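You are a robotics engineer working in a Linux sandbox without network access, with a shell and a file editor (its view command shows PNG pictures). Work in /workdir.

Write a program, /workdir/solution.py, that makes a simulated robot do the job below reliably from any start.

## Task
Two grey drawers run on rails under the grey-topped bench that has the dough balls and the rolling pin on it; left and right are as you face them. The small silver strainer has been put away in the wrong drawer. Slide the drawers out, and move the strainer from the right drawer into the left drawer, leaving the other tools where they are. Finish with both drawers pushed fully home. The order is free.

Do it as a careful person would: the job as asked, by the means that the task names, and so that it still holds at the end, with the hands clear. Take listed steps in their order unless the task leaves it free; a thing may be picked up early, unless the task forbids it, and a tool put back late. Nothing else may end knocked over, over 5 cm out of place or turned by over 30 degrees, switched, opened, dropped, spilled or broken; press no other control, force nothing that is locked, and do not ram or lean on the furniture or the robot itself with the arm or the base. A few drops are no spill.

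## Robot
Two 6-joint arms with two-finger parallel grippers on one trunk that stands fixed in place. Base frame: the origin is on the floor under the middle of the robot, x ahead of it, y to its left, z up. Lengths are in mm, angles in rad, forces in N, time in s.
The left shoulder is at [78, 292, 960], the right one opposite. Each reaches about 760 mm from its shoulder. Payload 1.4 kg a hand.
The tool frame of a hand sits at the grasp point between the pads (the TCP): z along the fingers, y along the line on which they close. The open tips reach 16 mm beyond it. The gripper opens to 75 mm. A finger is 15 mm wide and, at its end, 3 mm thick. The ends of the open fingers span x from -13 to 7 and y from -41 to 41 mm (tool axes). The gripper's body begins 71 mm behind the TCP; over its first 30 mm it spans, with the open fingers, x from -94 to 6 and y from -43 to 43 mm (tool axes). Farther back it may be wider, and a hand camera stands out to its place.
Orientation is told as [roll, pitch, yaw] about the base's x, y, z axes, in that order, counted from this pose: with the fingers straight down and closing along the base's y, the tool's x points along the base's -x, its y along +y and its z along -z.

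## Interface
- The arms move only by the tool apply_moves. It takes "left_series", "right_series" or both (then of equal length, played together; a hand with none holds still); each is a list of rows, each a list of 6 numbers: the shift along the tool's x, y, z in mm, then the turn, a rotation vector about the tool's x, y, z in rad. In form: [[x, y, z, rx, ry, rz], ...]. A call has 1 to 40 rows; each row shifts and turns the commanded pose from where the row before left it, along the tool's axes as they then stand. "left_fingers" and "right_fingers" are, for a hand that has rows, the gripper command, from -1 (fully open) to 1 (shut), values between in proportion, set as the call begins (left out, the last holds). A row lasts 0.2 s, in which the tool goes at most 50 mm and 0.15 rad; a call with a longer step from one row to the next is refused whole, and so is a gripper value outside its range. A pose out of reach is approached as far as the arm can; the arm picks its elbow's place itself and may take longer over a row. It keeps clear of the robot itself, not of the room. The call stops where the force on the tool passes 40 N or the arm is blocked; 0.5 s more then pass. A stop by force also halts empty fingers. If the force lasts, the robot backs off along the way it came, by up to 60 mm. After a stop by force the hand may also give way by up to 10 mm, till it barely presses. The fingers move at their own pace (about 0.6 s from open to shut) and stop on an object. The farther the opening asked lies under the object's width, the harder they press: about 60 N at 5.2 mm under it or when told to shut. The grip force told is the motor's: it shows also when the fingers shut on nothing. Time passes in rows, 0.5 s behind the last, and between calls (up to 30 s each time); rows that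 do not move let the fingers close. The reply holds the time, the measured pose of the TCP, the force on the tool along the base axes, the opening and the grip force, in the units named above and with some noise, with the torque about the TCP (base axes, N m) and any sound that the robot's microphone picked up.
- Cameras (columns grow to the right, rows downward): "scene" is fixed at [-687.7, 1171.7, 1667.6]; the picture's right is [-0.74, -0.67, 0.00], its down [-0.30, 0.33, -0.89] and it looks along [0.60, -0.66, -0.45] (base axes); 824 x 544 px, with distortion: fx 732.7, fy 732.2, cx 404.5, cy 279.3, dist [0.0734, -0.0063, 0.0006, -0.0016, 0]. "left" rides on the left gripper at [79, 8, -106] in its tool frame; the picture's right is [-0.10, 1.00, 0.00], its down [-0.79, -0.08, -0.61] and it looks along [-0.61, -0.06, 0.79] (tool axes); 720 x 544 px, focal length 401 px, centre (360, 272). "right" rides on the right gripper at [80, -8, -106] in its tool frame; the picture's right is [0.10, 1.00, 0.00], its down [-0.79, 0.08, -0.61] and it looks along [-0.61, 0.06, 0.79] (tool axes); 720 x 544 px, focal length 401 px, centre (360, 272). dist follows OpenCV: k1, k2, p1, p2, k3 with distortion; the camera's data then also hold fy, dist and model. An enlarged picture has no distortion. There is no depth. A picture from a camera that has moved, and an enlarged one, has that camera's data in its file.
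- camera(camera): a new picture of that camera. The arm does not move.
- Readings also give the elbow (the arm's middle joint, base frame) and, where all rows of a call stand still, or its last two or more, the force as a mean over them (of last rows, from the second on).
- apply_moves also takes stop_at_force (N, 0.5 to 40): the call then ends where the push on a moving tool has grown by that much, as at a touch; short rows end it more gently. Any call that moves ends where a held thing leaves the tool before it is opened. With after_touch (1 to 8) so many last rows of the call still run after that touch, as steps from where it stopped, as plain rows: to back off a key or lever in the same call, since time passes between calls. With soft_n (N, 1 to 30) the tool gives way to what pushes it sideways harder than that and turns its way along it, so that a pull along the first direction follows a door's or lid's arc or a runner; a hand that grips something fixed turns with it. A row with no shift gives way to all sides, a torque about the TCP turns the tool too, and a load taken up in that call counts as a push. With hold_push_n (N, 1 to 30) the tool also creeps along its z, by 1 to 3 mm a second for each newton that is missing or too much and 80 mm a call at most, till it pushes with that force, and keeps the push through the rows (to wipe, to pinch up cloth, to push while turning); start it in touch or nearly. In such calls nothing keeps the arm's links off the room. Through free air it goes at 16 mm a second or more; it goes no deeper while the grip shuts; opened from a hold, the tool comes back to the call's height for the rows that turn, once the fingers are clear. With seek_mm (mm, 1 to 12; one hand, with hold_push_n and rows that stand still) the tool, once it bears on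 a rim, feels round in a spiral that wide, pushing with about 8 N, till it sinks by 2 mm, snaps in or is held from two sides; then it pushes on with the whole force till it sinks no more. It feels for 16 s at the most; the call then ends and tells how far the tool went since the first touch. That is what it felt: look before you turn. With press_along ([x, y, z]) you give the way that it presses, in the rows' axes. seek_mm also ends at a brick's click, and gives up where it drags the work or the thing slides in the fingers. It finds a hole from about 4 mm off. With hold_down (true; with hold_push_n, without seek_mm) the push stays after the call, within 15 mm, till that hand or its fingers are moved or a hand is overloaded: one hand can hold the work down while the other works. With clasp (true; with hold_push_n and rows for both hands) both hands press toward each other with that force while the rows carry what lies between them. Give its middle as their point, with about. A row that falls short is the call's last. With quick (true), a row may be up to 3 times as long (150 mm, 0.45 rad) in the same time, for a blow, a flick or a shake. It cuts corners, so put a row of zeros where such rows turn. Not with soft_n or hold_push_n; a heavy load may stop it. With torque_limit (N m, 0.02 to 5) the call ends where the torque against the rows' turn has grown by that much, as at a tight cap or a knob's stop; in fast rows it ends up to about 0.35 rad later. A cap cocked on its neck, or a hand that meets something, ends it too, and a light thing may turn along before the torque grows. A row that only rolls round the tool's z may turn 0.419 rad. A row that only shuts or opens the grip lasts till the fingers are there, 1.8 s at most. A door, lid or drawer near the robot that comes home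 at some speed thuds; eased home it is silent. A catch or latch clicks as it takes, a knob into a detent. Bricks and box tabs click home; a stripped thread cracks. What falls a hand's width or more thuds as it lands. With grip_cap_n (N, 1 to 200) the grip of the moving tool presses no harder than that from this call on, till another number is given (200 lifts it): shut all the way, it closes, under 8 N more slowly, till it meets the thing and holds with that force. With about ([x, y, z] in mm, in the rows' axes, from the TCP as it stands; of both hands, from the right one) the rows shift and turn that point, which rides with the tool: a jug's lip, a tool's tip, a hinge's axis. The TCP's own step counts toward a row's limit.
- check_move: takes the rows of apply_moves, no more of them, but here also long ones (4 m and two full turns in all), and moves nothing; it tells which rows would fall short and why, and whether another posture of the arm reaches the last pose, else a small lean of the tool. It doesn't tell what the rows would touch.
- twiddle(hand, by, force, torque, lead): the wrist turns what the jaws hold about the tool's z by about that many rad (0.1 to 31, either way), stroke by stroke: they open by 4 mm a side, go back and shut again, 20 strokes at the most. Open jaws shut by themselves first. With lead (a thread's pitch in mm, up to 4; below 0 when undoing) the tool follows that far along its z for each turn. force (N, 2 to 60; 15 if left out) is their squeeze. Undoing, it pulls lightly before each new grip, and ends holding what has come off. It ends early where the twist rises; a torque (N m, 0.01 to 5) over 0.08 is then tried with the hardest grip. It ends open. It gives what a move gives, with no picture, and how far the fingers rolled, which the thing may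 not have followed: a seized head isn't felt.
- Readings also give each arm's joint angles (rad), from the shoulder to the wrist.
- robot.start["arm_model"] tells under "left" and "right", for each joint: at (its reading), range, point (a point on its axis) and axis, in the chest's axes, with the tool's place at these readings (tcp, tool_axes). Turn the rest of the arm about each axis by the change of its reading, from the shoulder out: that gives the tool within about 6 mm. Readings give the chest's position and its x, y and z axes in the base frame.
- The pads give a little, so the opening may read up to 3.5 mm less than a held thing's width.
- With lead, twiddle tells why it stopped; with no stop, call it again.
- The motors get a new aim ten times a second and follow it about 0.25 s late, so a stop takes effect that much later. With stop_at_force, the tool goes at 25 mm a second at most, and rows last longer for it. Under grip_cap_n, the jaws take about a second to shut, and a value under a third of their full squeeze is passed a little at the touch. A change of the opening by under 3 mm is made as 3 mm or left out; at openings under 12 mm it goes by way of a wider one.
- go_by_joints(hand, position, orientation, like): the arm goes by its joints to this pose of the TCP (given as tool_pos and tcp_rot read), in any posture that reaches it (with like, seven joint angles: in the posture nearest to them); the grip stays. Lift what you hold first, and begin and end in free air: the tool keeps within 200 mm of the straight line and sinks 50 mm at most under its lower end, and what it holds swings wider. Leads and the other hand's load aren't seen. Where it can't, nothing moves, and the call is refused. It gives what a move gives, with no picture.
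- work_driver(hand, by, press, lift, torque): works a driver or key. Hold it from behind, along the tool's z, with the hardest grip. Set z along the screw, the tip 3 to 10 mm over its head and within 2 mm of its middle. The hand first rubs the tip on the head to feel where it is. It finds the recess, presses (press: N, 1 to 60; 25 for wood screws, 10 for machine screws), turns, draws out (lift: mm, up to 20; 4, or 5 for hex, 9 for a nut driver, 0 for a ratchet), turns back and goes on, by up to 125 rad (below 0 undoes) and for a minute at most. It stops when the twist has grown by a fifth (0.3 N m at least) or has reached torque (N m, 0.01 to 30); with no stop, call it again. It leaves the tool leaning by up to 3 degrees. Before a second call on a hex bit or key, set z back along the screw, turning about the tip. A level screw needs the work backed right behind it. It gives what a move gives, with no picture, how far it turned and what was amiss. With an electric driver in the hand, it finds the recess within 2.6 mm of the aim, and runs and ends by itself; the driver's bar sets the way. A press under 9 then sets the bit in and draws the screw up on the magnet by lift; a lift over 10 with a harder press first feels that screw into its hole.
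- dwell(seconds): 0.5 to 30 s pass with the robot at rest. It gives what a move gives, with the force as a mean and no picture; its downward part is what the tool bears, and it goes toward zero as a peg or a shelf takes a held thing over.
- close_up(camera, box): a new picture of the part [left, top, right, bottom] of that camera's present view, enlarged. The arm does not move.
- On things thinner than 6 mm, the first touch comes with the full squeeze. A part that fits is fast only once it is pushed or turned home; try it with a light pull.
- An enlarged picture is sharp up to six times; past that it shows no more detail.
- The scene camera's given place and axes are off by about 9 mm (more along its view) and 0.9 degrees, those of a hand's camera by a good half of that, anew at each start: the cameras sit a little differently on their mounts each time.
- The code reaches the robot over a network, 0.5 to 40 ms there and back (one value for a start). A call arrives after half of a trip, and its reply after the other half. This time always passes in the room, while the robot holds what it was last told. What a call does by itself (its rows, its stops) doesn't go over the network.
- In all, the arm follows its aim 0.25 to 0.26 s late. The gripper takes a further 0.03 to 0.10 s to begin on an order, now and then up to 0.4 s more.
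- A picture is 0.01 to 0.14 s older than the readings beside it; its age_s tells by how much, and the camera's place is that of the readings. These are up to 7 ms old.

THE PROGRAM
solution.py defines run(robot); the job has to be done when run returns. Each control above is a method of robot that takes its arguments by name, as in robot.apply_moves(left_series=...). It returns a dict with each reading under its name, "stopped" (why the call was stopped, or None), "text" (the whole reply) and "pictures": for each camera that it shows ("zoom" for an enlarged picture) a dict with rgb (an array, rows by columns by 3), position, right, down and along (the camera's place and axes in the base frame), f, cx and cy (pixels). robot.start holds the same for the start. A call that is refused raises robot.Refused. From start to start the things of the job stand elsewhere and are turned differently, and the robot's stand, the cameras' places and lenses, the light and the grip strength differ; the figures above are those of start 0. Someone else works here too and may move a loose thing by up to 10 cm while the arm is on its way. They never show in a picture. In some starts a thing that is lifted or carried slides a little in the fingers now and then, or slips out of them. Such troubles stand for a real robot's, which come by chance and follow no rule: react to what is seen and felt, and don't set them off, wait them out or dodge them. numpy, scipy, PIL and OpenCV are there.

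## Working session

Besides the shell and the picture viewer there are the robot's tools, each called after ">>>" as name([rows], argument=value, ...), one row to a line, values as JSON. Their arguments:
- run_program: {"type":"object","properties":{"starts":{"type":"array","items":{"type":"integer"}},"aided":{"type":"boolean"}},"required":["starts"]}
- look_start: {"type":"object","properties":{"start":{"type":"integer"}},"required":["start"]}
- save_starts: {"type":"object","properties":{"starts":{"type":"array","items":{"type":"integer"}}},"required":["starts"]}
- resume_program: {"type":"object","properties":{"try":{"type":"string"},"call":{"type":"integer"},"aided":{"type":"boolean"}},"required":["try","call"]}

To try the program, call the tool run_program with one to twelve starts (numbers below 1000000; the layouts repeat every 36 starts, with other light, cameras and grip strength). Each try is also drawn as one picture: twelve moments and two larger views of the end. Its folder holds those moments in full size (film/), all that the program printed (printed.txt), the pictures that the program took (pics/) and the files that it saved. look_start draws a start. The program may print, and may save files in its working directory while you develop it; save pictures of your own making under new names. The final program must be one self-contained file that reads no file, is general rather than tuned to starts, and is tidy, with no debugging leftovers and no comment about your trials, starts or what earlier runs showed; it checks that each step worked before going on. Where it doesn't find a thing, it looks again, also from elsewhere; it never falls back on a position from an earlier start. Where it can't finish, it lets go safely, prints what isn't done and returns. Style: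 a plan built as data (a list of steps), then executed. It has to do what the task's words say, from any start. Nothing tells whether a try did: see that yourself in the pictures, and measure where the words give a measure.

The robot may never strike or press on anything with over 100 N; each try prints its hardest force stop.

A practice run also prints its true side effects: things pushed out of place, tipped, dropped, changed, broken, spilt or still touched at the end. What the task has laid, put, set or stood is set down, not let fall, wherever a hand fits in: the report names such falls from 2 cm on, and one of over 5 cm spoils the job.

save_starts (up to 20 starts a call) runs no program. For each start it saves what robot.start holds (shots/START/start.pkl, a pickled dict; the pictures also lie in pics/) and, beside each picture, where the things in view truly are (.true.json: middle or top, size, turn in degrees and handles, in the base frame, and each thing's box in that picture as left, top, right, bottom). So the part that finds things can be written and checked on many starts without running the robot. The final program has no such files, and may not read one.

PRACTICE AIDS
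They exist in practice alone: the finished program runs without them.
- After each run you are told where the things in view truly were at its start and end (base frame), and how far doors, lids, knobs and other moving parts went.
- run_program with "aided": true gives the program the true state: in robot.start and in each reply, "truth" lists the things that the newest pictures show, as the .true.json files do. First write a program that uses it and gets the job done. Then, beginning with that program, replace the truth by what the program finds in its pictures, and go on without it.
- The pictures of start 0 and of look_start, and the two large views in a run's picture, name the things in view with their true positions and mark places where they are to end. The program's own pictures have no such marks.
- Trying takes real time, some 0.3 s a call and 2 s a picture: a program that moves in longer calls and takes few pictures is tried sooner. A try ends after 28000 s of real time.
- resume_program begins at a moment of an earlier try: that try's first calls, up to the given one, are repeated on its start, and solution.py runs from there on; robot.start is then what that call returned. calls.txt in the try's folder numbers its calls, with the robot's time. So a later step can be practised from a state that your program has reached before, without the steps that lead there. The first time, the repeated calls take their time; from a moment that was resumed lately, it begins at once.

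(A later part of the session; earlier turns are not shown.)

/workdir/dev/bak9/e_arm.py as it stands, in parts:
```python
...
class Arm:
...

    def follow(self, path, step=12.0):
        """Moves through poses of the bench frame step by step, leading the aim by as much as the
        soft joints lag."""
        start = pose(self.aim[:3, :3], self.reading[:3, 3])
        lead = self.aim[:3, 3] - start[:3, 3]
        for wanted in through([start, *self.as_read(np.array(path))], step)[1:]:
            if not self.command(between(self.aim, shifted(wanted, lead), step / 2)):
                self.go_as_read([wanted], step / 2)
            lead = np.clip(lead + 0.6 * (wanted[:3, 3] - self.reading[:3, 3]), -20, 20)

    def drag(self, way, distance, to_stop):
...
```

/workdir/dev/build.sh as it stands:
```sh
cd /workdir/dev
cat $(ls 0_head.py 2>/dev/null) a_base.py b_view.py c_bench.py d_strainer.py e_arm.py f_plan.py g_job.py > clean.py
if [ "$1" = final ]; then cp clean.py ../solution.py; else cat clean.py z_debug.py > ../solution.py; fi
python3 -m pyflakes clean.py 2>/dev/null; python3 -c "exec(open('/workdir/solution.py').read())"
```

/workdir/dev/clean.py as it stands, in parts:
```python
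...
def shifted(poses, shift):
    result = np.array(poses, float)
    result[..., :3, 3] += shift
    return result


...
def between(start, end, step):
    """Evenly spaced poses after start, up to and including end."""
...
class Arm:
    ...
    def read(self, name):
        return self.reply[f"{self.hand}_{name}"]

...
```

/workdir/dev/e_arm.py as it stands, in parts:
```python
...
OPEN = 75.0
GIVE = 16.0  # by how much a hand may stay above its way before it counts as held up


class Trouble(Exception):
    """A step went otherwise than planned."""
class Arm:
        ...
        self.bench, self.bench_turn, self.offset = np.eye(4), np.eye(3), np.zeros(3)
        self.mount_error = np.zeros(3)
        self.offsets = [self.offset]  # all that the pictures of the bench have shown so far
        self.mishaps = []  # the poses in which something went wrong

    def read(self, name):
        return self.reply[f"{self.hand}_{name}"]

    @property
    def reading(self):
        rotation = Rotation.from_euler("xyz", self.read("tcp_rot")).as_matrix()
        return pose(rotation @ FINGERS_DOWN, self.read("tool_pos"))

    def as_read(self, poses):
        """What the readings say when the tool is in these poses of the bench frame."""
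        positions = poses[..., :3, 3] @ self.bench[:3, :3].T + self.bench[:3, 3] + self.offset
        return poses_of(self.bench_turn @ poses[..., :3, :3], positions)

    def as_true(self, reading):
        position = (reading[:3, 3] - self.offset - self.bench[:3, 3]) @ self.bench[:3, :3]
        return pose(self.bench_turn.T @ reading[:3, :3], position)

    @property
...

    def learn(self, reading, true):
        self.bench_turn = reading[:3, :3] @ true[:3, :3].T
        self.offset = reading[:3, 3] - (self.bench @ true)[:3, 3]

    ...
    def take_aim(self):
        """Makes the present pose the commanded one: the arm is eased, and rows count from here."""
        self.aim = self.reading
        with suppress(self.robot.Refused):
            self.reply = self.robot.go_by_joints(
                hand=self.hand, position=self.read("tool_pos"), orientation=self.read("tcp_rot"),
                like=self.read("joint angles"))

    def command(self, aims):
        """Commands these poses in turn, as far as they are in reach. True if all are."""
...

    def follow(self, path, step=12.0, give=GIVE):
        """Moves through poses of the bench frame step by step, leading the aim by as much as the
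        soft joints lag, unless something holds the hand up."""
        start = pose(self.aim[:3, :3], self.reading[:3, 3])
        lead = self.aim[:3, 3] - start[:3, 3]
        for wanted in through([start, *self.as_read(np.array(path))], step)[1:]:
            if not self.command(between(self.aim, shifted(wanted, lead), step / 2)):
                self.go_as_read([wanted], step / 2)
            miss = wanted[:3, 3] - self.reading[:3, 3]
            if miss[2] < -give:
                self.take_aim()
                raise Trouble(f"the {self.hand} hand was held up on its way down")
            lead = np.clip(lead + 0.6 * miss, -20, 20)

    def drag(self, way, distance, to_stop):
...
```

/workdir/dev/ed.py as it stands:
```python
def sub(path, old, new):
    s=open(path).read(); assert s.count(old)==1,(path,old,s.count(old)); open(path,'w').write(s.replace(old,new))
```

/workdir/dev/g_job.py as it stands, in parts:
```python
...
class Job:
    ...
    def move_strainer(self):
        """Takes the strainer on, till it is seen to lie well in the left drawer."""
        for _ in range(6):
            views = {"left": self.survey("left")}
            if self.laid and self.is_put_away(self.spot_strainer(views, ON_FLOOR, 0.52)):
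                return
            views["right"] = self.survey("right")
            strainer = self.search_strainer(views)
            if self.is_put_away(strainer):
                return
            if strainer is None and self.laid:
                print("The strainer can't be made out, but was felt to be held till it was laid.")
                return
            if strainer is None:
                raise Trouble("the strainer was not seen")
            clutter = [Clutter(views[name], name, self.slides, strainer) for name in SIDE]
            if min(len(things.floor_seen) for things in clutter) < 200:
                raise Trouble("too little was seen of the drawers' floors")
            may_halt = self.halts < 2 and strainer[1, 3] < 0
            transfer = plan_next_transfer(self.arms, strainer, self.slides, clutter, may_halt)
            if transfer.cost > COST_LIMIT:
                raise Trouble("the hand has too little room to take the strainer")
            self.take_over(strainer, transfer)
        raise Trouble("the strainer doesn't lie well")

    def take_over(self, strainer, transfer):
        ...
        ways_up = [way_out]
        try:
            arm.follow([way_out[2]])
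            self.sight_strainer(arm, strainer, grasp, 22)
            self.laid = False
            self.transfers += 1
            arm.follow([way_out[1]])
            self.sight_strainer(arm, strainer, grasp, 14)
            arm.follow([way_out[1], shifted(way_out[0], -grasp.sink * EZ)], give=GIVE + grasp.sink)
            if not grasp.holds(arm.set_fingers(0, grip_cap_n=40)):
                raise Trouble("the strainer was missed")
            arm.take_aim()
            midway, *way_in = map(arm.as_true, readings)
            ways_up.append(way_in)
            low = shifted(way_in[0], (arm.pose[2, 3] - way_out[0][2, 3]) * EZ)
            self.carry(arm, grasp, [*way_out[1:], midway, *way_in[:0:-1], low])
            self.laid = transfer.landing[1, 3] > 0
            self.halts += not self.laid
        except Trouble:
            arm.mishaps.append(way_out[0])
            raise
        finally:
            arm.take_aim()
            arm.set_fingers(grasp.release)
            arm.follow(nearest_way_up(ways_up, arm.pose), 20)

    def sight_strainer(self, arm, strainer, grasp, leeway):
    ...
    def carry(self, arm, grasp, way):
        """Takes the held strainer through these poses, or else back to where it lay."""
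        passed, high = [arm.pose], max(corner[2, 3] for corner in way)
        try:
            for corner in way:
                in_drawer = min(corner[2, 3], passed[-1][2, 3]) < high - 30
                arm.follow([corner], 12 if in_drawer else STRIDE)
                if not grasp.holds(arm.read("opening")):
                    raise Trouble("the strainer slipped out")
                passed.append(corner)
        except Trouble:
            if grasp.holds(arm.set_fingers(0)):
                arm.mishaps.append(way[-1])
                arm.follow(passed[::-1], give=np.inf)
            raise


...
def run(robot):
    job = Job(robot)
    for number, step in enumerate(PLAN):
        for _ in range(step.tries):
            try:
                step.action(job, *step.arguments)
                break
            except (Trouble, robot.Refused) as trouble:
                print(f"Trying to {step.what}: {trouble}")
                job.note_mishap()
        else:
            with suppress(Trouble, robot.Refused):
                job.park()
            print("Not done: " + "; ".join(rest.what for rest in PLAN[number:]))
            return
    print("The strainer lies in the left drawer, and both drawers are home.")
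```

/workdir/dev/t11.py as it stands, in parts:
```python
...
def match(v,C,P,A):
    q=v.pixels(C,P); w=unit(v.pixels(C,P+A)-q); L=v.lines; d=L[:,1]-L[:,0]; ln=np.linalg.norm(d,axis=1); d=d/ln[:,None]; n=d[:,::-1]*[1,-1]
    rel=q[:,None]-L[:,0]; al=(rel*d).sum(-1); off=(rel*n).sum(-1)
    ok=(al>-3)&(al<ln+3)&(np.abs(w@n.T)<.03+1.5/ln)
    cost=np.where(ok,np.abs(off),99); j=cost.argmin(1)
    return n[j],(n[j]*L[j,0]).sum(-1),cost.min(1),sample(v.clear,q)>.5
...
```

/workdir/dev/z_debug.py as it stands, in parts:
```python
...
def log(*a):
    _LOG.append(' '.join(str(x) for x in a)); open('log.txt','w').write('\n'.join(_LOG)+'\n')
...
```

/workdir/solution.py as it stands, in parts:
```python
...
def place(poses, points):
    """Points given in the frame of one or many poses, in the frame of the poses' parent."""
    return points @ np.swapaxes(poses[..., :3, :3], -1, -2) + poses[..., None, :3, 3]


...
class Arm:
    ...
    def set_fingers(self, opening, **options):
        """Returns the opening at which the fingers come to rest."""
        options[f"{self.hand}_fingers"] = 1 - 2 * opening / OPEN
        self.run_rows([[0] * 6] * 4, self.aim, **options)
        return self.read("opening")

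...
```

```bash
cd /workdir; cat > dev/t74.py <<'E'
import glob,re,numpy as np
allv=[]
for f in sorted(glob.glob('runs/019*/log.txt')+glob.glob('runs/02*/log.txt')):
    if '023_start1020' in f: continue
    L=open(f).read().split('\n'); rows=[]
    for i,l in enumerate(L):
        m=re.match(r'  [lr] (\S+) (\d+) \[(.*?)\] lag \[(.*?)\].*F \[(.*?)\] op (\S+) (\S+)',l)
        if m and 1<=int(m[2])<=3: rows.append((i,np.array(m[4].split(),float),float(m[7]),l))
        elif l.startswith('  follow miss'):
            nx=re.match(r'  [lr] (\S+) (\d+) ',L[i+1])
            final=not nx or int(nx[2]) in (0,4) or int(nx[2])>4
            for j,(k,lag,g,t) in enumerate(rows):
                if final and j==len(rows)-1: continue
                s=np.linalg.norm([lag[0],lag[1],max(lag[2],0)]); allv.append(s)
                if s>15: print(f[5:-8],k,'%.0f'%s,'left',len(rows)-1-j,'final' if final else '',t[:125])
            rows=[]
        elif not l.startswith('  SHORT'): rows=[]
print(len(allv),np.percentile(allv,[50,90,99,99.9]))
E
python3 dev/t74.py
```

```text
020_start119 183 16 left 2    r 236.2 2 [-201.3  150.1  781.8] lag [ 4.4  4.9 14.9] [ 1.2 -1.2  0.2] F [-0.8 -0.5  2.5] op 4.8 45.5
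020_start119 184 22 left 1    r 237.3 3 [-198.9  152.6  772.9] lag [ 8.5  9.2 18.1] [ 2.2 -2.2  0.2] F [ 0.5 -0.3  2.2] op 4.8 45.8
020_start119 185 26 left 0    r 238.4 3 [-200.3  151.7  762.5] lag [10.5 12.  20.1] [ 2.7 -2.7  0.3] F [0.2 0.6 3.1] op 4.8 46.6
020_start119 187 26 left 1 final   r 239.4 2 [-201.9  149.   752.4] lag [10.8 11.7 20.3] [ 2.6 -2.8  0.5] F [-0.3  0.4  1.8] op 5.1 47.4
023_start1026 299 18 left 1 final   r 375.0 3 [-207.6   99.   751.1] lag [ 8.8  7.9 13.9] [ 1.8 -1.9  0.2] F [0.4 1.5 2.8] op 5.0 33.8
023_start1028 168 15 left 0    r 220.5 2 [-195.6  234.6  765.9] lag [ 6.1  2.9 13.9] [ 0.9 -1.3 -0.1] F [-0.8 -1.5  1.9] op 17.2 32.2
023_start1028 170 15 left 4 final   r 221.4 2 [-195.6  233.7  755.7] lag [ 6.4  2.2 13.9] [ 1.  -1.4 -0.1] F [1.2 0.  2.6] op 17.2 31.5
025_start1064 335 17 left 2    r 486.0 3 [-165.5  246.6  845.9] lag [ 1.3  1.7 16.7] [ 1.  -0.4 -0.1] F [1.9 0.4 2.5] op 5.6 33.5
025_start1064 336 26 left 1    r 487.1 3 [-163.4  247.6  838.8] lag [ 4.3  4.1 25.7] [ 1.8 -1.1 -0.1] F [-1.1 -0.8  4.3] op 5.9 34.8
025_start1064 337 35 left 0    r 488.8 3 [-161.7  248.5  828.2] lag [ 8.3  7.1 32.8] [ 2.6 -1.9 -0.2] F [0.2 0.3 5.9] op 6.2 33.2
025_start1064 339 41 left 3    r 489.7 2 [-160.9  248.3  825.3] lag [10.4  8.  39.3] [ 2.9 -2.1 -0.2] F [1.4 0.1 7. ] op 6.5 34.4
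025_start1064 340 38 left 2    r 490.5 1 [-160.8  248.4  823.5] lag [13.1  9.7 34.2] [ 3.5 -2.8 -0.3] F [5.8 4.8 4.8] op 6.8 35.9
025_start1064 341 37 left 1    r 491.9 2 [-163.7  246.1  812.4] lag [13.8  9.7 32.5] [ 3.6 -2.9 -0.3] F [3.  1.8 3.5] op 6.8 30.4
025_start1064 342 44 left 0    r 492.9 2 [-163.9  245.8  809.3] lag [16.1 11.  38.9] [ 3.9 -3.3 -0.3] F [4.8 3.5 4.7] op 6.8 31.9
025_start1064 344 53 left 5 final   r 493.8 2 [-164.   245.9  808.6] lag [16.6 11.4 48.8] [ 3.9 -3.2 -0.2] F [ 0.9 -0.8  8.2] op 6.8 32.0
025_start1064 345 46 left 4 final   r 494.8 2 [-164.   245.8  809.1] lag [17.3 11.8 41.1] [ 4.3 -3.5 -0.2] F [6.1 4.3 5.5] op 7.1 32.2
025_start1064 346 55 left 3 final   r 495.7 2 [-164.1  246.2  807.3] lag [18.4 12.8 49.9] [ 4.5 -3.6 -0.5] F [3.9 1.1 8.8] op 7.1 32.6
025_start1064 347 62 left 2 final   r 496.6 2 [-164.8  246.9  804.3] lag [19.  14.5 57.5] [ 5.1 -3.5 -0.6] F [ 1.4 -1.7 11.6] op 7.4 34.7
025_start1064 348 63 left 1 final   r 497.6 2 [-166.7  250.1  792.9] lag [18.4 19.3 56.7] [ 5.9 -3.8 -0.4] F [ 0.  -1.3 10.1] op 6.8 31.4
027_start1058 210 16 left 0    l 276.9 3 [-184.4  391.4  812.1] lag [ 1.5  1.1 16.1] [ 0.2 -0.6  0.2] F [-3.9 -1.5 10.7] op 5.2 32.6
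027_start1058 212 23 left 3    l 277.8 2 [-184.8  392.2  809.5] lag [ 1.3  1.9 22.6] [-0.1 -0.7  0.4] F [-3.1  2.4 16.2] op 5.2 34.5
027_start1058 213 28 left 2    l 279.5 3 [-180.7  396.7  800.8] lag [ 5.3  6.8 26.9] [ 0.2 -1.8  0.3] F [-4.3  2.6 18.8] op 8.0 36.1
027_start1058 214 41 left 1    l 281.0 2 [-166.7  409.1  790.6] lag [22.  22.3 25.8] [ 3.6 -5.1  0.6] F [-2.7  3.5 12.6] op 10.1 33.3
027_start1058 215 58 left 0    l 282.6 3 [-162.5  413.6  779.9] lag [37.2 37.3 24.2] [ 6.8 -8.3  1.8] F [ 0.9  6.7 10.4] op 12.6 36.7
027_start1058 219 47 left 3 final   l 286.7 1 [-169.6  420.9  751. ] lag [24.2 38.3 11.1] [ 7.7 -4.9  1.7] F [2.5 8.  1. ] op 5.6 29.4
027_start1058 220 51 left 2 final   l 287.6 2 [-171.7  420.2  746.8] lag [25.8 41.3 13.5] [ 8.5 -5.3  1.6] F [0.3 8.1 2.6] op 5.6 29.3
027_start1058 221 54 left 1 final   l 288.6 2 [-174.1  419.7  738.8] lag [27.2 44.5 14.8] [ 9.3 -5.5  1.7] F [0.  8.5 4.4] op 5.6 29.2
6081 [ 3.71618084  6.52380257 10.45978664 50.22190904]
```

```bash
cd /workdir; sed -i 's/rows.append((i,np.array(m\[4\].split(),float),float(m\[7\]),l))/rows.append((i,np.array(m[4].split(),float),np.linalg.norm(np.array(m[5].split(),float)),l))/; s/max(lag\[2\],0)\]); allv/max(lag[2],0)])+g\/2; allv/; s/if s>15/if s>19 and "1064" not in f and "027_" not in f/' dev/t74.py; sed -i "s#glob.glob('runs/019\*/log.txt')#glob.glob('runs/01[89]*/log.txt')#" dev/t74.py; python3 dev/t74.py | cut -c1-190; grep -h "heard" runs/02[2-5]*/log.txt | sed 's/.*op /op /' | awk '{print $3>20?"held":"open", $5,$6,$7,$8}' | sort | uniq -c
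```

```text
018_start90 173 20 left 2    r 223.2 2 [-179.6  272.8  785.9] lag [ 2.5  1.1 15.6] [ 0.7 -0.4 -0.5] F [-5.1 -6.6  3.9] op 3.6 33.8
018_start90 174 31 left 1    r 224.5 3 [-175.1  275.7  783.7] lag [ 7.8  5.7 27.1] [ 2.  -1.5 -0.7] F [1.6 2.1 3.2] op 3.6 34.3
018_start90 175 37 left 0    r 225.7 3 [-179.2  278.   771.3] lag [ 7.  11.1 31.1] [ 2.7 -2.  -0.2] F [-2.5 -2.8  5.5] op 3.6 34.4
018_start90 177 31 left 2 final   r 226.7 2 [-182.2  275.5  756.4] lag [ 4.6 11.2 23.9] [ 2.5 -1.5  0.1] F [4.5 6.3 1.1] op 3.6 34.2
018_start90 178 29 left 1 final   r 227.5 1 [-181.7  274.7  756.7] lag [ 4.2 13.  20.8] [ 3.1 -1.7  0.3] F [4.6 6.2 1.2] op 3.6 34.6
018_start99 96 25 left 1 final   l 114.3 3 [-72.9 179.8 771.1] lag [ 1.5 -0.6 18.7] [ 0.  -0.5  0.2] F [-5.7  0.6 10.4] op 29.5 0.4
020_start119 184 23 left 1    r 237.3 3 [-198.9  152.6  772.9] lag [ 8.5  9.2 18.1] [ 2.2 -2.2  0.2] F [ 0.5 -0.3  2.2] op 4.8 45.8
020_start119 185 27 left 0    r 238.4 3 [-200.3  151.7  762.5] lag [10.5 12.  20.1] [ 2.7 -2.7  0.3] F [0.2 0.6 3.1] op 4.8 46.6
020_start119 187 27 left 1 final   r 239.4 2 [-201.9  149.   752.4] lag [10.8 11.7 20.3] [ 2.6 -2.8  0.5] F [-0.3  0.4  1.8] op 5.1 47.4
023_start1026 299 20 left 1 final   r 375.0 3 [-207.6   99.   751.1] lag [ 8.8  7.9 13.9] [ 1.8 -1.9  0.2] F [0.4 1.5 2.8] op 5.0 33.8
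7502 [ 5.91415819  9.17200098 12.96235047 50.81400123]awk: cmd. line:1: {print $3>20?"held":"open", $5,$6,$7,$8}
awk: cmd. line:1:             ^ syntax error
```

```bash
cd /workdir/dev; grep "heard" ../runs/0[12]*/log.txt | grep -v "op 1[01]\.[0-9] [3-9][0-9]" | sed 's/lag.*op /op /' | cut -c1-150 | tail -30
cat > e3.py <<'E'
from ed import sub
sub('e_arm.py','''GIVE = 16.0  # by how much a hand may stay above its way before it counts as held up
''','')
sub('e_arm.py','''    def learn(self, reading, true):''','''    @property
    def is_held_up(self):
        """Whether the hand stays above or beside its aim by more than the soft joints explain."""
        lag = np.maximum((self.reading - self.aim)[:3, 3], (-np.inf, -np.inf, 0))
        return np.linalg.norm(lag) + np.linalg.norm(self.read("wrist_force")) / 2 > 30

    def learn(self, reading, true):''')
sub('e_arm.py','def follow(self, path, step=12.0, give=GIVE):','def follow(self, path, step=12.0):')
sub('e_arm.py','''            if not self.command(between(self.aim, shifted(wanted, lead), step / 2)):''','''            if self.is_held_up:
                self.take_aim()
                raise Trouble(f"the {self.hand} hand was held up")
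            if not self.command(between(self.aim, shifted(wanted, lead), step / 2)):''')
sub('e_arm.py','''            miss = wanted[:3, 3] - self.reading[:3, 3]
            if miss[2] < -give:
                self.take_aim()
                raise Trouble(f"the {self.hand} hand was held up on its way down")
            lead = np.clip(lead + 0.6 * miss, -20, 20)
''','''            lead = np.clip(lead + 0.6 * (wanted[:3, 3] - self.reading[:3, 3]), -20, 20)
''')
sub('g_job.py',', give=GIVE + grasp.sink)',')')
sub('g_job.py',', give=np.inf)',')')
E
PYTHONPATH=. python3 e3.py; sh build.sh
```

```text
../runs/011_start103/log.txt:  l 382.1 5 [  0.  181.4 752. ] op 12.1 54.7 EXTRA ['heard: thud']
../runs/020_start110/log.txt:  l 380.3 7 [   2.9 -175.2  749.1] op 12.0 55.1 EXTRA ['heard: thud']
../runs/027_start1058/log.txt:  l 291.9 4 [-176.5  422.3  730.7] op 16.4 0.0 EXTRA ['heard: thud, thud']
```

```bash
cd /workdir/dev; tail -14 ../runs/027_start1058/solution.py 2>/dev/null | head -0; cat > e4.py <<'E'
from ed import sub
sub('g_job.py','''            arm.set_fingers(grasp.release)
''','''            arm.set_fingers(grasp.release)
            self.laid = self.laid and "thud" not in arm.reply["text"]
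''')
sub('g_job.py','''"The strainer can't be made out, but was felt to be held till it was laid."''','''"The strainer was set down in the left drawer, but can't be made out there."''')
sub('g_job.py','print("The strainer lies in the left drawer, and both drawers are home.")','print("All steps are done.")')
E
PYTHONPATH=. python3 e4.py; sh build.sh; cat > sab.py <<'E'
_plan=plan_next_transfer; _SAB=[True]
def plan_next_transfer(*a,**k):
    t=_plan(*a,**k); L=t.landing
    if _SAB[0] and L[1,3]>0:
        _SAB[0]=False
        end=place(L,np.array([(-120.,0,0)]))[0]
        sl=a[2]['left']
        shift=(-sl+45-end[0],0,0) if abs(yaw_of(L))<60 else (0,348-L[1,3],0)
        log('SABOTAGE',shift)
        t.way_in=[shifted(p,np.array(shift,float)) for p in t.way_in]
    return t
def yaw_of(S): return np.degrees(np.arctan2(S[1,0],S[0,0]))
E
cat sab.py >> ../solution.py; python3 -c "exec(open('/workdir/solution.py').read())"
```

```text
(no output)
```

>>> run_program(starts=[1058,1024,1071], aided=true)

```text
start 1058: the program ran to its end; ended at 715 s after 826 calls; force stops 0; side effects: none; picture: runs/028_start1058/film.png
truly, at the start (base frame, mm): right shaping bench drawer middle [690.0, -130.0, 723.0], slid to 0.0 (shut 0.0, open 320.0); left shaping bench drawer middle [690.0, 230.0, 723.0], slid to 0.0 (shut 0.0, open 320.0); tea strainer middle [745.0, -130.0, 720.0], turned -178.0 degrees; rolling pin middle [640.0, 380.0, 908.0], turned -90.0 degrees; flour bowl middle [700.0, -230.0, 915.0], turned -180.0 degrees; pastry brush middle [770.0, 450.0, 886.0], turned -100.0 degrees; dough in a tub middle [750.0, -500.0, 907.0], turned 180.0 degrees; dough tub middle [750.0, -500.0, 944.0], turned -90.0 degrees; dough ball middle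 [720.0, 50.0, 899.0]; dough tub lid middle [750.0, -500.0, 1003.0], turned -90.0 degrees; whisk middle [772.0, 230.0, 723.0], turned 179.0 degrees
truly, at the end (base frame, mm): right shaping bench drawer middle [690.0, -130.0, 723.0], slid to 0.0 (shut 0.0, open 320.0); left shaping bench drawer middle [690.0, 230.0, 723.0], slid to 0.0 (shut 0.0, open 320.0); rolling pin middle [640.0, 380.0, 908.0], turned -90.0 degrees
truly, parts that move: right shaping bench drawer slides from 0 (shut) to 320 (open) mm: 0 at the start, 0 to 306.2 on the way, 0 at the end; left shaping bench drawer slides from 0 (shut) to 320 (open) mm: 0 at the start, 0 to 306.1 on the way, 0 at the end
Trying to move the strainer into the left drawer: the left hand was held up
All steps are done.

start 1024: the program ran to its end; ended at 725 s after 846 calls; force stops 0; side effects: none; picture: runs/028_start1024/film.png
truly, at the start (base frame, mm): right shaping bench drawer middle [690.0, -130.0, 723.0], slid to 0.0 (shut 0.0, open 320.0); left shaping bench drawer middle [690.0, 230.0, 723.0], slid to 0.0 (shut 0.0, open 320.0); rolling pin middle [640.0, 380.0, 908.0], turned -90.0 degrees; flour bowl middle [700.0, -230.0, 915.0], turned -180.0 degrees; pastry brush middle [770.0, 450.0, 886.0], turned -100.0 degrees; dough ball middle [720.0, 50.0, 899.0]; dough in a tub middle [750.0, -500.0, 907.0], turned 180.0 degrees; dough tub middle [750.0, -500.0, 944.0], turned -90.0 degrees; potato masher middle [772.0, -186.0, 726.0], turned -178.0 degrees; dough tub lid middle [750.0, -500.0, 1003.0], turned -90.0 degrees; whisk middle [772.0, 230.0, 723.0], turned 179.0 degrees
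truly, at the end (base frame, mm): right shaping bench drawer middle [690.0, -130.0, 723.0], slid to 0.0 (shut 0.0, open 320.0); left shaping bench drawer middle [690.0, 230.0, 723.0], slid to 0.0 (shut 0.0, open 320.0); rolling pin middle [640.0, 380.0, 908.0], turned -90.0 degrees
truly, parts that move: right shaping bench drawer slides from 0 (shut) to 320 (open) mm: 0 at the start, 0 to 320 on the way, 0 at the end; left shaping bench drawer slides from 0 (shut) to 320 (open) mm: 0 at the start, 0 to 318.1 on the way, 0 at the end
Trying to move the strainer into the left drawer: the left hand was held up
All steps are done.

start 1071: the program ran to its end; ended at 1015 s after 1107 calls; force stops 0; side effects: none; picture: runs/028_start1071/film.png
truly, at the start (base frame, mm): right shaping bench drawer middle [690.0, -130.0, 723.0], slid to 0.0 (shut 0.0, open 320.0); left shaping bench drawer middle [690.0, 230.0, 723.0], slid to 0.0 (shut 0.0, open 320.0); tea strainer middle [749.0, -130.0, 720.0], turned -178.0 degrees; rolling pin middle [640.0, 380.0, 908.0], turned -90.0 degrees; flour bowl middle [700.0, -230.0, 915.0], turned -180.0 degrees; potato masher middle [749.0, -230.0, 726.0], turned -178.0 degrees; pastry brush middle [770.0, 450.0, 886.0], turned -100.0 degrees; dough in a tub middle [750.0, -500.0, 907.0], turned 180.0 degrees; dough tub middle [750.0, -500.0, 944.0], turned -90.0 degrees; dough ball middle [720.0, 50.0, 899.0]; wooden spatula middle [772.0, 330.0, 702.0], turned -178.0 degrees; dough tub lid middle [750.0, -500.0, 1003.0], turned -90.0 degrees; whisk middle [772.0, 230.0, 723.0], turned 179.0 degrees
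truly, at the end (base frame, mm): right shaping bench drawer middle [690.0, -130.0, 723.0], slid to 0.0 (shut 0.0, open 320.0); left shaping bench drawer middle [690.0, 230.0, 723.0], slid to 0.0 (shut 0.0, open 320.0); tea strainer middle [787.0, 283.0, 720.0], turned 0.0 degrees; rolling pin middle [640.0, 380.0, 908.0], turned -90.0 degrees
truly, parts that move: right shaping bench drawer slides from 0 (shut) to 320 (open) mm: 0 at the start, 0 to 292.5 on the way, 0 at the end; left shaping bench drawer slides from 0 (shut) to 320 (open) mm: 0 at the start, 0 to 313.8 on the way, 0 at the end
Trying to slide the left drawer out: the left drawer's front was missed
Trying to move the strainer into the left drawer: the left hand was held up
Trying to move the strainer into the left drawer: the strainer is no longer where it was seen
All steps are done.
```

```bash
cd /workdir; f=runs/028_start1071/log.txt; grep -nE "^(STROKE|DRAG|TROUBLE|TRANSFER|PEEK|LOOK|BENCH|SAB)" $f | cut -c1-200 | head -90; n=$(grep -n "STROKE left.*front" $f | head -1 | cut -d: -f1); sed -n "$n,$((n+22))p" $f | cut -c1-190
```

```text
15:BENCH [524.2  48.2   0. ] [ 0.   0.  -0.2]
18:STROKE right 320.0 ('right', 'handle', array([90., 40.,  0.]), 160.5) 1.3s
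22:LOOK 7 right good [7, 55, 24] 0.76 0.73 corr [ 2.2 -3.4 -3.6] [-0.8  1.3 -1.3] off [-2.2  6.2  9.1] slides [0.  1.3] [0.0, 0.0] [749.0, -130.0, 720.0] -178.0 0 [696.0, 743.0]
35:DRAG (array([-1., -0., -0.]), np.float64(159.2363015605292)) {'to_stop': np.False_} stopped False [-158.9 -175.1  746.6]
38:LOOK 8 right good [19, 60, 65] 0.74 0.75 corr [ 4.3 -7.8  2.3] [ 1.1  0.9 -1. ] off [-6.5 14.1  6.8] slides [  0.  158.1] [0.0, 153.5] [595.0, -129.0, 720.0] -178.0 3 [694.0, 745.0]
39:STROKE right 320.0 ('right', 'front', array([90.,  0.,  0.]), 320.0) 0.6s
43:LOOK 9 right good [0, 57, 24] 0.77 0.77 corr [-1.9  7.3  3. ] [-0.6 -2.1  0.7] off [-4.6  6.7  3.8] slides [  0.  155.6] [0.0, 153.5] [595.0, -129.0, 720.0] -178.0 3 [694.0, 745.0]
58:DRAG (array([-1., -0., -0.]), np.float64(164.37427002909985)) {'to_stop': np.False_} stopped False [-253.9 -175.9  789.3]
61:LOOK 10 right good [0, 57, 6] 0.76 0.86 corr [-2.7 -5.1 -4.4] [-0.4  0.9  0. ] off [-1.9 11.8  8.2] slides [  0.  297.3] [0.0, 292.5] [456.0, -129.0, 720.0] -178.0 3 [694.0, 745.0]
62:STROKE right 320.0 None 0.1s
63:STROKE left 320.0 ('left', 'handle', array([-90.,  40.,   0.]), 120.625) 1.2s
69:LOOK 11 left good [44, 0, 29] 0.62 0.64 corr [ 2.4 -1.1 -3.8] [-0.2  0.6  0.8] off [-2.4 -1.7  9.2] slides [  0.7 297.3] [0.0, 292.5] [456.0, -129.0, 720.0] -178.0 3 [694.0, 745.0]
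82:DRAG (array([-1., -0., -0.]), np.float64(119.8914972037905)) {'to_stop': np.False_} stopped False [-118.   176.   748.1]
85:LOOK 12 left good [61, 0, 51] 0.69 0.70 corr [ 1.9  3.9 -0.3] [-0.3  0.5  0.5] off [-4.2 -5.6  9.5] slides [119.  297.3] [116.2, 292.5] [456.0, -129.0, 720.0] -178.0 3 [694.0, 745.0]
86:STROKE left 320.0 ('left', 'front', array([-90.,   0.,   0.]), 320.0) 0.7s
90:LOOK 13 left good [61, 0, 30] 0.85 0.78 corr [-0.7 -7.1  1.6] [ 0.2 -0.8 -0.8] off [-3.5  1.5  7.9] slides [116.6 297.3] [116.2, 292.5] [456.0, -129.0, 720.0] -178.0 3 [694.0, 745.0]
102:STROKE left 320.0 ('left', 'front', array([-90.,  15.,  20.]), 320.0) 0.8s
106:LOOK 14 left good [55, 0, 33] 0.70 0.71 corr [0.  5.6 2.8] [-0.1  0.6  0.2] off [-3.5 -4.   5.1] slides [117.5 297.3] [116.2, 292.5] [456.0, -129.0, 720.0] -178.0 3 [694.0, 745.0]
119:DRAG (array([-1., -0., -0.]), np.float64(202.50572960936373)) {'to_stop': np.False_} stopped False [-276.   174.   785.6]
122:LOOK 15 left good [56, 0, 8] 0.70 0.70 corr [-0.8 -1.4  1.6] [-0.7  1.9 -0.2] off [-2.7 -2.6  3.5] slides [319.9 297.3] [313.8, 292.5] [456.0, -129.0, 720.0] -178.0 3 [694.0, 745.0]
123:STROKE left 320.0 None 0.1s
127:LOOK 16 left good [69, 14, 65] 0.79 0.80 corr [-1.2 -1.1  1.4] [2.8 1.  0.4] off [-1.5 -1.5  2.1] slides [317.5 297.3] [313.8, 292.5] [456.0, -129.0, 720.0] -178.0 3 [694.0, 745.0]
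130:LOOK 17 left good [91, 39, 72] 0.79 0.80 corr [-0.1 -4.   1.2] [ 0.7 -0.7 -0.2] off [-1.4  2.5  1. ] slides [316.3 293.8] [313.8, 292.5] [456.0, -129.0, 720.0] -178.0 3 [694.0, 745.0]
133:LOOK 18 left good [0, 0, 105] 0.86 0.86 corr [-0.8  4.8  0.2] [-0.2  0.2  0.2] off [-0.6 -2.3  0.8] slides [316.3 293.8] [313.8, 292.5] [456.0, -129.0, 720.0] -178.0 3 [694.0, 745.0]
136:LOOK 19 left good [98, 0, 83] 0.91 0.91 corr [ 2.5  2.8 -1.7] [-1.3 -0.6 -0.2] off [-3.  -5.1  2.5] slides [314.9 293.8] [313.8, 292.5] [456.0, -129.0, 720.0] -178.0 3 [694.0, 745.0]
142:LOOK 20 right good [0, 29, 139] 0.85 0.87 corr [2.6 2.5 5.1] [-0.5 -0.8  0.1] off [-4.5  9.3  3.1] slides [314.9 292.9] [313.8, 292.5] [456.0, -129.0, 720.0] -178.0 3 [694.0, 745.0]
145:LOOK 21 right good [0, 97, 107] 0.83 0.84 corr [-2.  -2.9 -0.5] [ 0.2 -0.8 -0.4] off [-2.6 12.2  3.7] slides [314.9 292.9] [313.8, 292.5] [456.0, -129.0, 720.0] -178.0 3 [694.0, 745.0]
148:LOOK 22 right good [0, 7, 116] 0.79 0.79 corr [-0.2  8.7  1.3] [-1.   1.5  0.6] off [-2.4  3.6  2.4] slides [314.9 292.9] [313.8, 292.5] [456.0, -129.0, 720.0] -178.0 3 [694.0, 745.0]
151:LOOK 23 right good [14, 80, 90] 0.76 0.72 corr [-0.7 -3.5  2.3] [-0.  -0.   0.1] off [-1.6  7.1  0. ] slides [314.9 293.1] [313.8, 292.5] [456.0, -129.0, 720.0] -178.0 3 [694.0, 745.0]
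156:TRANSFER 2.56 left width 4 [ 22.9 -24.8   3.6] z [-4.3 -1.2 -8.9] out [-25.   0.  70.] to [-181.9  244.   730. ] 170 in [ 0.  0. 70.] 18.7s
157:SABOTAGE (0, np.float64(104.0), 0)
162:LOOK 24 left BAD [0, 0, 32] 1.00 0.97 corr [0. 0. 0.] [-0.  0. -0.] off [-3.  -5.1  2.5] slides [314.9 293.1] [313.8, 292.5] [456.0, -129.0, 720.0] -178.0 3 [694.0, 745.0]
164:LOOK 25 left good [0, 0, 49] 0.98 0.96 corr [-0.5 -5.2  0.7] [ 4.   0.7 -0.7] off [-2.5  0.1  1.7] slides [314.9 293.1] [313.8, 292.5] [456.0, -129.0, 720.0] -178.0 3 [694.0, 745.0]
168:LOOK 26 left good [4, 12, 59] 0.68 0.79 corr [ 2.  13.  -5.2] [-5.1 -3.2  1.1] off [ -4.5 -12.9   7. ] slides [314.9 293.1] [313.8, 292.5] [456.0, -129.0, 720.0] -178.0 3 [694.0, 745.0]
175:PEEK 27 [-2.  -4.6 -0.1] [-1.3 -1.7 -0.1] 0.65 0.65 [313.8, 292.5] [456.0, -129.0, 720.0] -178.0 3 [694.0, 745.0]
181:PEEK 28 [ 1.  -0.2  6.4] [-0.3  0.2  0.6] 0.67 0.69 [313.8, 292.5] [456.0, -129.0, 720.0] -178.0 3 [694.0, 745.0]
233:TROUBLE in follow the left hand was held up
314:LOOK 29 left good [42, 18, 118] 0.88 0.88 corr [ -4.7 -15.6   9.5] [2.8 0.5 0. ] off [-1.3 -2.1  2.6] slides [313.9 293.1] [313.8, 292.5] [455.0, -124.0, 720.0] -175.0 3 [694.0, 745.0]
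317:LOOK 30 left good [91, 21, 64] 0.85 0.86 corr [ 2.9 -4.1  0.3] [ 0.7 -0.8 -0.3] off [-4.2  2.   2.2] slides [313.  293.1] [313.8, 292.5] [455.0, -124.0, 720.0] -175.0 3 [694.0, 745.0]
320:LOOK 31 left good [0, 0, 104] 0.85 0.85 corr [-2.7  3.9  1.3] [-0.4  0.1  0.1] off [-1.5 -1.9  0.9] slides [313.  293.1] [313.8, 292.5] [455.0, -124.0, 720.0] -175.0 3 [694.0, 745.0]
323:LOOK 32 left good [91, 0, 91] 0.84 0.84 corr [-0.5  3.1 -2.4] [-0.8 -0.3  0.1] off [-1.  -5.   3.3] slides [313.5 293.1] [313.8, 292.5] [455.0, -124.0, 720.0] -175.0 3 [694.0, 745.0]
328:LOOK 33 right good [0, 40, 106] 0.84 0.83 corr [-0.2 -3.1 -1.2] [ 1.1 -0.3 -0.3] off [-1.4 10.2  1.2] slides [313.5 293.9] [313.8, 292.5] [455.0, -124.0, 720.0] -175.0 3 [694.0, 745.0]
331:LOOK 34 right good [0, 89, 99] 0.80 0.80 corr [ 1.2 -2.4 -1.9] [ 0.4 -0.3 -0.3] off [-2.6 12.6  3.2] slides [313.5 293.8] [313.8, 292.5] [455.0, -124.0, 720.0] -175.0 3 [694.0, 745.0]
334:LOOK 35 right good [0, 0, 122] 0.85 0.85 corr [-1.4  4.2  1. ] [-1.2  0.1  0.3] off [-1.2  8.4  2.2] slides [313.5 293.8] [313.8, 292.5] [455.0, -124.0, 720.0] -175.0 3 [694.0, 745.0]
337:LOOK 36 right good [15, 90, 100] 0.84 0.85 corr [0.9 4.8 0.7] [-0.4  0.1 -0. ] off [-2.1  3.6  1.4] slides [313.5 293. ] [313.8, 292.5] [455.0, -124.0, 720.0] -175.0 3 [694.0, 745.0]
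342:TRANSFER 2.42 left width 14 [-50.6  -0.6   4.5] z [-7.7  0.9 -6.4] out [-25.   0.  70.] to [-212.5  292.   731. ] 80 in [ 0.  0. 70.] 16.9s
347:LOOK 37 left good [45, 51, 44] 0.68 0.70 corr [ 3.5 -0.9  8.4] [-1.3 -1.7  0.2] off [-4.5 -4.1 -5.1] slides [313.7 292.9] [313.8, 292.5] [455.0, -124.0, 720.0] -175.0 3 [694.0, 745.0]
350:LOOK 38 left good [0, 0, 76] 0.60 0.78 corr [  5.2  13.1 -17.8] [-1.3  0.5  4.4] off [ -9.7 -17.3  12.7] slides [313.7 292.9] [313.8, 292.5] [455.0, -124.0, 720.0] -175.0 3 [694.0, 745.0]
356:PEEK 39 [ 14.9 -18.   19. ] [ 1.4  2.4 -0.2] 0.28 0.28 [313.8, 292.5] [532.0, -177.0, 720.0] -172.0 0 [696.0, 743.0]
357:TROUBLE in sight_strainer the strainer is no longer where it was seen
367:LOOK 40 left good [46, 18, 99] 0.87 0.88 corr [ -8.3 -15.   10. ] [ 2.   0.7 -2. ] off [-1.4 -2.3  2.7] slides [314.7 292.9] [313.8, 292.5] [533.0, -178.0, 720.0] -172.0 3 [694.0, 745.0]
370:LOOK 41 left good [96, 23, 61] 0.86 0.85 corr [ 0.6 -4.5  1.1] [ 0.7 -0.7 -0.2] off [-1.9  2.2  1.7] slides [314.2 292.9] [313.8, 292.5] [533.0, -178.0, 720.0] -172.0 3 [694.0, 745.0]
373:LOOK 42 left good [0, 0, 97] 0.80 0.80 corr [ 1.5  5.  -0.8] [-0.1 -0.   0.1] off [-3.5 -2.9  2.5] slides [314.2 292.9] [313.8, 292.5] [533.0, -178.0, 720.0] -172.0 3 [694.0, 745.0]
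376:LOOK 43 left good [89, 0, 95] 0.86 0.86 corr [-2.8  2.2  0.3] [-1.  -0.5 -0.1] off [-0.7 -5.   2.1] slides [315.  292.9] [313.8, 292.5] [533.0, -178.0, 720.0] -172.0 3 [694.0, 745.0]
381:LOOK 44 right good [0, 34, 117] 0.83 0.83 corr [-0.6 -6.3  0.7] [ 1. -0.  0.] off [-1.5  9.9  0.7] slides [315.  293.6] [313.8, 292.5] [533.0, -178.0, 720.0] -172.0 3 [694.0, 745.0]
384:LOOK 45 right good [0, 83, 95] 0.76 0.76 corr [-0.1 -3.4 -2.5] [ 0.1 -0.5 -0.5] off [-1.4 13.3  3.2] slides [315.  293.9] [313.8, 292.5] [533.0, -178.0, 720.0] -172.0 3 [694.0, 745.0]
387:LOOK 46 right good [0, 0, 125] 0.88 0.87 corr [-0.9  6.5  2.3] [-1.   0.3  0.7] off [-0.5  6.8  0.9] slides [315.  293.9] [313.8, 292.5] [533.0, -178.0, 720.0] -172.0 3 [694.0, 745.0]
390:LOOK 47 right good [16, 89, 103] 0.84 0.84 corr [-0.1  1.3  0.7] [-0.4 -0.  -0.3] off [-0.4  5.5  0.3] slides [315.  293.8] [313.8, 292.5] [533.0, -178.0, 720.0] -172.0 3 [694.0, 745.0]
395:TRANSFER 6.42 right width 4 [ 23.5 -24.2   3.1] z [-5.7 -2.6 -7.8] out [-85.   0.  55.] to [-136.8 -196.   730. ] -140 in [-25.   0.  70.] 12.8s
398:LOOK 48 right good [36, 25, 96] 0.77 0.75 corr [ 2.1 -4.5 -3.7] [0.  0.6 0.4] off [-2.4 10.   3.9] slides [314.8 293.8] [313.8, 292.5] [533.0, -178.0, 720.0] -172.0 3 [694.0, 745.0]
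401:LOOK 49 right good [28, 19, 118] 0.78 0.77 corr [-1.7  3.1 -1.2] [-0.4 -0.2 -0.9] off [-0.7  7.   5.1] slides [315.1 293.8] [313.8, 292.5] [533.0, -178.0, 720.0] -172.0 3 [694.0, 745.0]
409:PEEK 50 [-0.5  0.6  1.6] [1.6 1.5 0.1] 0.64 0.64 [313.8, 292.5] [533.0, -178.0, 720.0] -172.0 3 [694.0, 745.0]
420:PEEK 51 [-0.8 -0.8  0.6] [ 1.5  0.4 -0.8] 0.75 0.75 [313.8, 292.5] [533.0, -178.0, 720.0] -172.0 3 [694.0, 745.0]
485:LOOK 52 left good [41, 8, 84] 0.86 0.86 corr [ 0.7 -1.7 -0.7] [ 0.4 -0.2 -0.3] off [-1.4 -3.4  2.8] slides [314.9 293.8] [313.8, 292.5] [421.0, -107.0, 720.0] -133.0 3 [694.0, 745.0]
488:LOOK 53 left good [88, 32, 66] 0.76 0.76 corr [ 0.9 -5.3  1.5] [ 0.5 -0.6  0.2] off [-2.3  1.9  1.3] slides [314.8 293.9] [313.8, 292.5] [421.0, -107.0, 720.0] -133.0 3 [694.0, 745.0]
491:LOOK 54 left good [0, 0, 107] 0.87 0.87 corr [-1.2  3.9  0.5] [-0.3  0.4 -0.1] off [-1.1 -2.   0.8] slides [314.8 293.9] [313.8, 292.5] [421.0, -107.0, 720.0] -133.0 3 [694.0, 745.0]
494:LOOK 55 left good [82, 0, 86] 0.86 0.86 corr [ 0.9  3.1 -1.2] [-0.9 -0.5  0.1] off [-2.  -5.1  2. ] slides [315.  293.9] [313.8, 292.5] [421.0, -107.0, 720.0] -133.0 3 [694.0, 745.0]
500:LOOK 56 right good [0, 23, 124] 0.80 0.80 corr [ 2.9 -2.   6.1] [ 0.6 -0.3  0.7] off [-4.3  8.5  3.2] slides [315.  293.9] [313.8, 292.5] [421.0, -107.0, 720.0] -133.0 3 [694.0, 745.0]
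503:LOOK 57 right good [0, 95, 94] 0.79 0.79 corr [-2.5 -4.2 -0.4] [ 0.3 -0.5 -0.5] off [-1.8 12.8  3.6] slides [315.  293.8] [313.8, 292.5] [421.0, -107.0, 720.0] -133.0 3 [694.0, 745.0]
506:LOOK 58 right good [0, 0, 123] 0.80 0.81 corr [-0.6  3.4  1.1] [-0.9  0.7  0.5] off [-1.1  9.4  2.5] slides [315.  293.8] [313.8, 292.5] [421.0, -107.0, 720.0] -133.0 3 [694.0, 745.0]
509:LOOK 59 right good [12, 89, 104] 0.82 0.83 corr [-0.8  3.6  2.4] [-0.3 -0.5 -0.1] off [-0.4  5.8  0.2] slides [315.  293.8] [313.8, 292.5] [421.0, -107.0, 720.0] -133.0 3 [694.0, 745.0]
514:TRANSFER 2.88 left width 14 [-57.2  -1.    6.8] z [ 1.7  1.4 -9.8] out [ 0.  0. 70.] to [ -6. 236. 730.] 0 in [-50.   0.  70.] 19.4s
519:LOOK 60 left good [0, 0, 62] 0.89 0.90 corr [ 2.6 -3.2 -3.7] [1.5 0.1 0.1] off [-4.6 -1.9  5.8] slides [315.  293.8] [313.8, 292.5] [421.0, -107.0, 720.0] -133.0 3 [694.0, 745.0]
522:LOOK 61 left good [0, 33, 17] 0.91 0.93 corr [-2.6  5.3 -4.9] [ 1.7  3.2 -0.6] off [-2.1 -7.2 10.6] slides [315.  292.1] [313.8, 292.5] [421.0, -107.0, 720.0] -133.0 3 [694.0, 745.0]
529:PEEK 62 [-1.1 -0.6  0.5] [-0.9 -0.5 -0.8] 0.65 0.76 [313.8, 292.5] [421.0, -107.0, 720.0] -133.0 3 [694.0, 745.0]
535:PEEK 63 [-0.8 -1.2  1. ] [-0.4  0.  -1.1] 0.58 0.82 [313.8, 292.5] [421.0, -107.0, 720.0] -133.0 3 [694.0, 745.0]
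620:LOOK 64 left good [48, 15, 95] 0.89 0.89 corr [-1.  -7.5  9.3] [ 2.7  0.6 -0.5] off [-1.5 -2.8  2.2] slides [314.6 292.1] [313.8, 292.5] [473.0, 283.0, 720.0] 0.0 3 [694.0, 745.0]
623:LOOK 65 left good [90, 23, 56] 0.82 0.82 corr [-0.5 -5.1  0.6] [ 0.5 -0.7 -0.2] off [-1.   2.3  1.5] slides [314.4 292.1] [313.8, 292.5] [473.0, 283.0, 720.0] 0.0 3 [694.0, 745.0]
626:LOOK 66 left good [0, 0, 106] 0.89 0.89 corr [-0.3  4.3  0.8] [-0.1  0.2  0.3] off [-0.7 -2.   0.7] slides [314.4 292.1] [313.8, 292.5] [473.0, 283.0, 720.0] 0.0 3 [694.0, 745.0]
629:LOOK 67 left good [84, 0, 95] 0.82 0.82 corr [-1.3  3.7 -1.3] [-0.8 -0.4 -0. ] off [ 0.6 -5.7  2. ] slides [315.5 292.1] [313.8, 292.5] [473.0, 283.0, 720.0] 0.0 3 [694.0, 745.0]
632:STROKE left 0.0 ('left', 'front', array([-90.,  15.,   0.]), 187.31066086127174) 1.2s
636:LOOK 68 left good [68, 0, 40] 0.77 0.80 corr [ 4.1  1.9 -5.1] [-0.7  1.5  0.3] off [-3.6 -7.6  7.1] slides [315.  292.1] [313.8, 292.5] [473.0, 283.0, 720.0] 0.0 3 [694.0, 745.0]
650:DRAG (array([1., 0., 0.]), np.float64(127.70254239790995)) {'to_stop': np.False_} stopped False [-147.5  185.4  784.5]
653:LOOK 69 left good [69, 0, 34] 0.79 0.77 corr [-4.5 -2.5  2.3] [ 0.3 -1.2 -0. ] off [ 0.9 -5.1  4.8] slides [193.9 292.1] [194.6, 292.5] [592.0, 283.0, 720.0] 0.0 3 [694.0, 745.0]
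654:STROKE left 0.0 ('left', 'handle', array([-90.,  30.,   0.]), 96.94295249723078) 0.8s
658:LOOK 70 left good [55, 0, 45] 0.67 0.70 corr [ 7.   3.1 -3.4] [-0.   0.4  0.6] off [-6.1 -8.1  8.2] slides [195.  292.1] [194.6, 292.5] [592.0, 283.0, 720.0] 0.0 3 [694.0, 745.0]
671:DRAG (array([1., 0., 0.]), np.float64(98.01011239611873)) {'to_stop': np.False_} stopped False [-99.  182.9 749.3]
674:LOOK 71 left good [59, 0, 44] 0.77 0.77 corr [-2.6 -2.5 -0.7] [ 0.  -0.7 -0.3] off [-3.5 -5.6  8.9] slides [100.5 292.1] [102.3, 292.5] [685.0, 283.0, 720.0] 0.0 3 [694.0, 745.0]
675:STROKE left 0.0 ('left', 'handle', array([-90.,  50.,   0.]), 0.0) 0.4s
679:LOOK 72 left good [63, 0, 72] 0.76 0.76 corr [-0.2  1.4  0.3] [-0.1  0.   0.7] off [-3.2 -7.   8.6] slides [102.8 292.1] [102.3, 292.5] [685.0, 283.0, 720.0] 0.0 3 [694.0, 745.0]
STROKE left 320.0 ('left', 'front', array([-90.,   0.,   0.]), 320.0) 0.7s
  l 113.3 4 [-154.4  177.6  793.4] lag [ 0.3 -2.4 -0.4] [-0.3  0.1 -0.3] F [ 2.4  0.  -1.9] op 56.4 0.0
  l 114.0 0 [-154.2  177.8  793.2] lag [ 0.2  0.2 -0.2] [0. 0. 0.] F [0.5 0.1 0. ] op 56.4 0.0
  l 117.3 12 [-74.8 177.8 850.3] lag [ 0.2 -2.2  2.3] [ 0.4 -0.8  0.3] F [-7.9  1.4 -0.4] op 56.4 0.0
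LOOK 13 left good [61, 0, 30] 0.85 0.78 corr [-0.7 -7.1  1.6] [ 0.2 -0.8 -0.8] off [-3.5  1.5  7.9] slides [116.6 297.3] [116.2, 292.5] [456.0, -129.0, 720.0] -178.0 3 [694.0, 745.0]
  l 119.1 2 [-72.4 174.  847.3] lag [ 2.3 -1.9  5.7] [ 0.2 -1.   0.1] F [0.4 0.  1.6] op 56.4 0.1
  l 120.1 2 [-73.2 177.8 837.5] lag [ 1.8 -1.1  5.8] [-0.1 -0.6  0.1] F [-1.4 -1.1  2.6] op 56.4 0.0
  l 121.0 2 [-72.6 180.  827.5] lag [ 1.7 -1.4  4.7] [-0.2 -0.5  0. ] F [-0.4 -0.7  2. ] op 56.4 0.2
  l 122.0 2 [-72.8 179.9 818.3] lag [ 1.5 -1.5  5.2] [-0.1 -0.7  0. ] F [ 1.1 -1.4  2.6] op 56.4 0.1
  l 123.0 2 [-72.9 179.2 807. ] lag [ 1.3 -2.3  4.1] [-0.2 -0.5  0. ] F [-0.1  0.4  2. ] op 56.4 0.0
  l 124.0 2 [-71.9 179.4 798. ] lag [ 2.1 -2.5  4.5] [-0.1 -0.7  0. ] F [ 0.1 -0.7  1.7] op 56.4 0.0
  l 124.9 2 [-72.2 179.7 789. ] lag [ 2.2 -2.5  5.5] [-0.1 -0.7  0. ] F [ 0.2 -0.2  1.8] op 56.4 0.0
  follow miss [ 0.4 -0.3  1. ]
  l 126.7 4 [-70.9 180.  788.7] lag [ 3.5 -2.2  5.2] [-0.3 -0.9  0.1] F [-0.7 -1.   1.4] op 15.0 51.9
  l 128.2 4 [-70.8 180.1 788.7] lag [ 3.6 -2.1  5.2] [-0.3 -0.9  0.1] F [-0.7 -0.3  1.3] op 49.9 0.1
  l 130.8 10 [-73.  181.4 842.1] lag [-2.2  1.3 -6.6] [0.3 0.9 0.2] F [-0.1 -1.3 -2.6] op 49.9 0.0
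STROKE left 320.0 ('left', 'front', array([-90.,  15.,  20.]), 320.0) 0.8s
  l 133.0 4 [-72.5 181.  842.7] lag [-1.7  0.9 -6. ] [0.4 0.8 0.2] F [ 5.9 -2.2 -2.4] op 55.9 0.0
  l 133.8 0 [-72.8 180.7 842.7] lag [-0.3 -0.3  0. ] [ 0.   0.  -0.1] F [ 1.6 -1.5  0.2] op 55.9 0.0
  l 136.0 7 [-86.1 159.8 841.8] lag [ 1.1  0.3 -0.7] [-0.2  0.3 -0.3] F [ 4.1 -2.1  0.9] op 55.9 0.0
LOOK 14 left good [55, 0, 33] 0.70 0.71 corr [0.  5.6 2.8] [-0.1  0.6  0.2] off [-3.5 -4.   5.1] slides [117.5 297.3] [116.2, 292.5] [456.0, -129.0, 720.0] -178.0 3 [694.0, 745.0]
  l 137.8 2 [-83.9 164.3 838.9] lag [ 1.8 -1.3  3.8] [-0.2 -0.4 -0.3] F [1.3 0.5 2.2] op 55.9 0.2
  l 138.9 3 [-82.9 165.1 827.8] lag [ 1.9 -1.9  5.5] [-0.  -0.4  0.1] F [-0.8 -0.3  1.9] op 55.9 0.0
```

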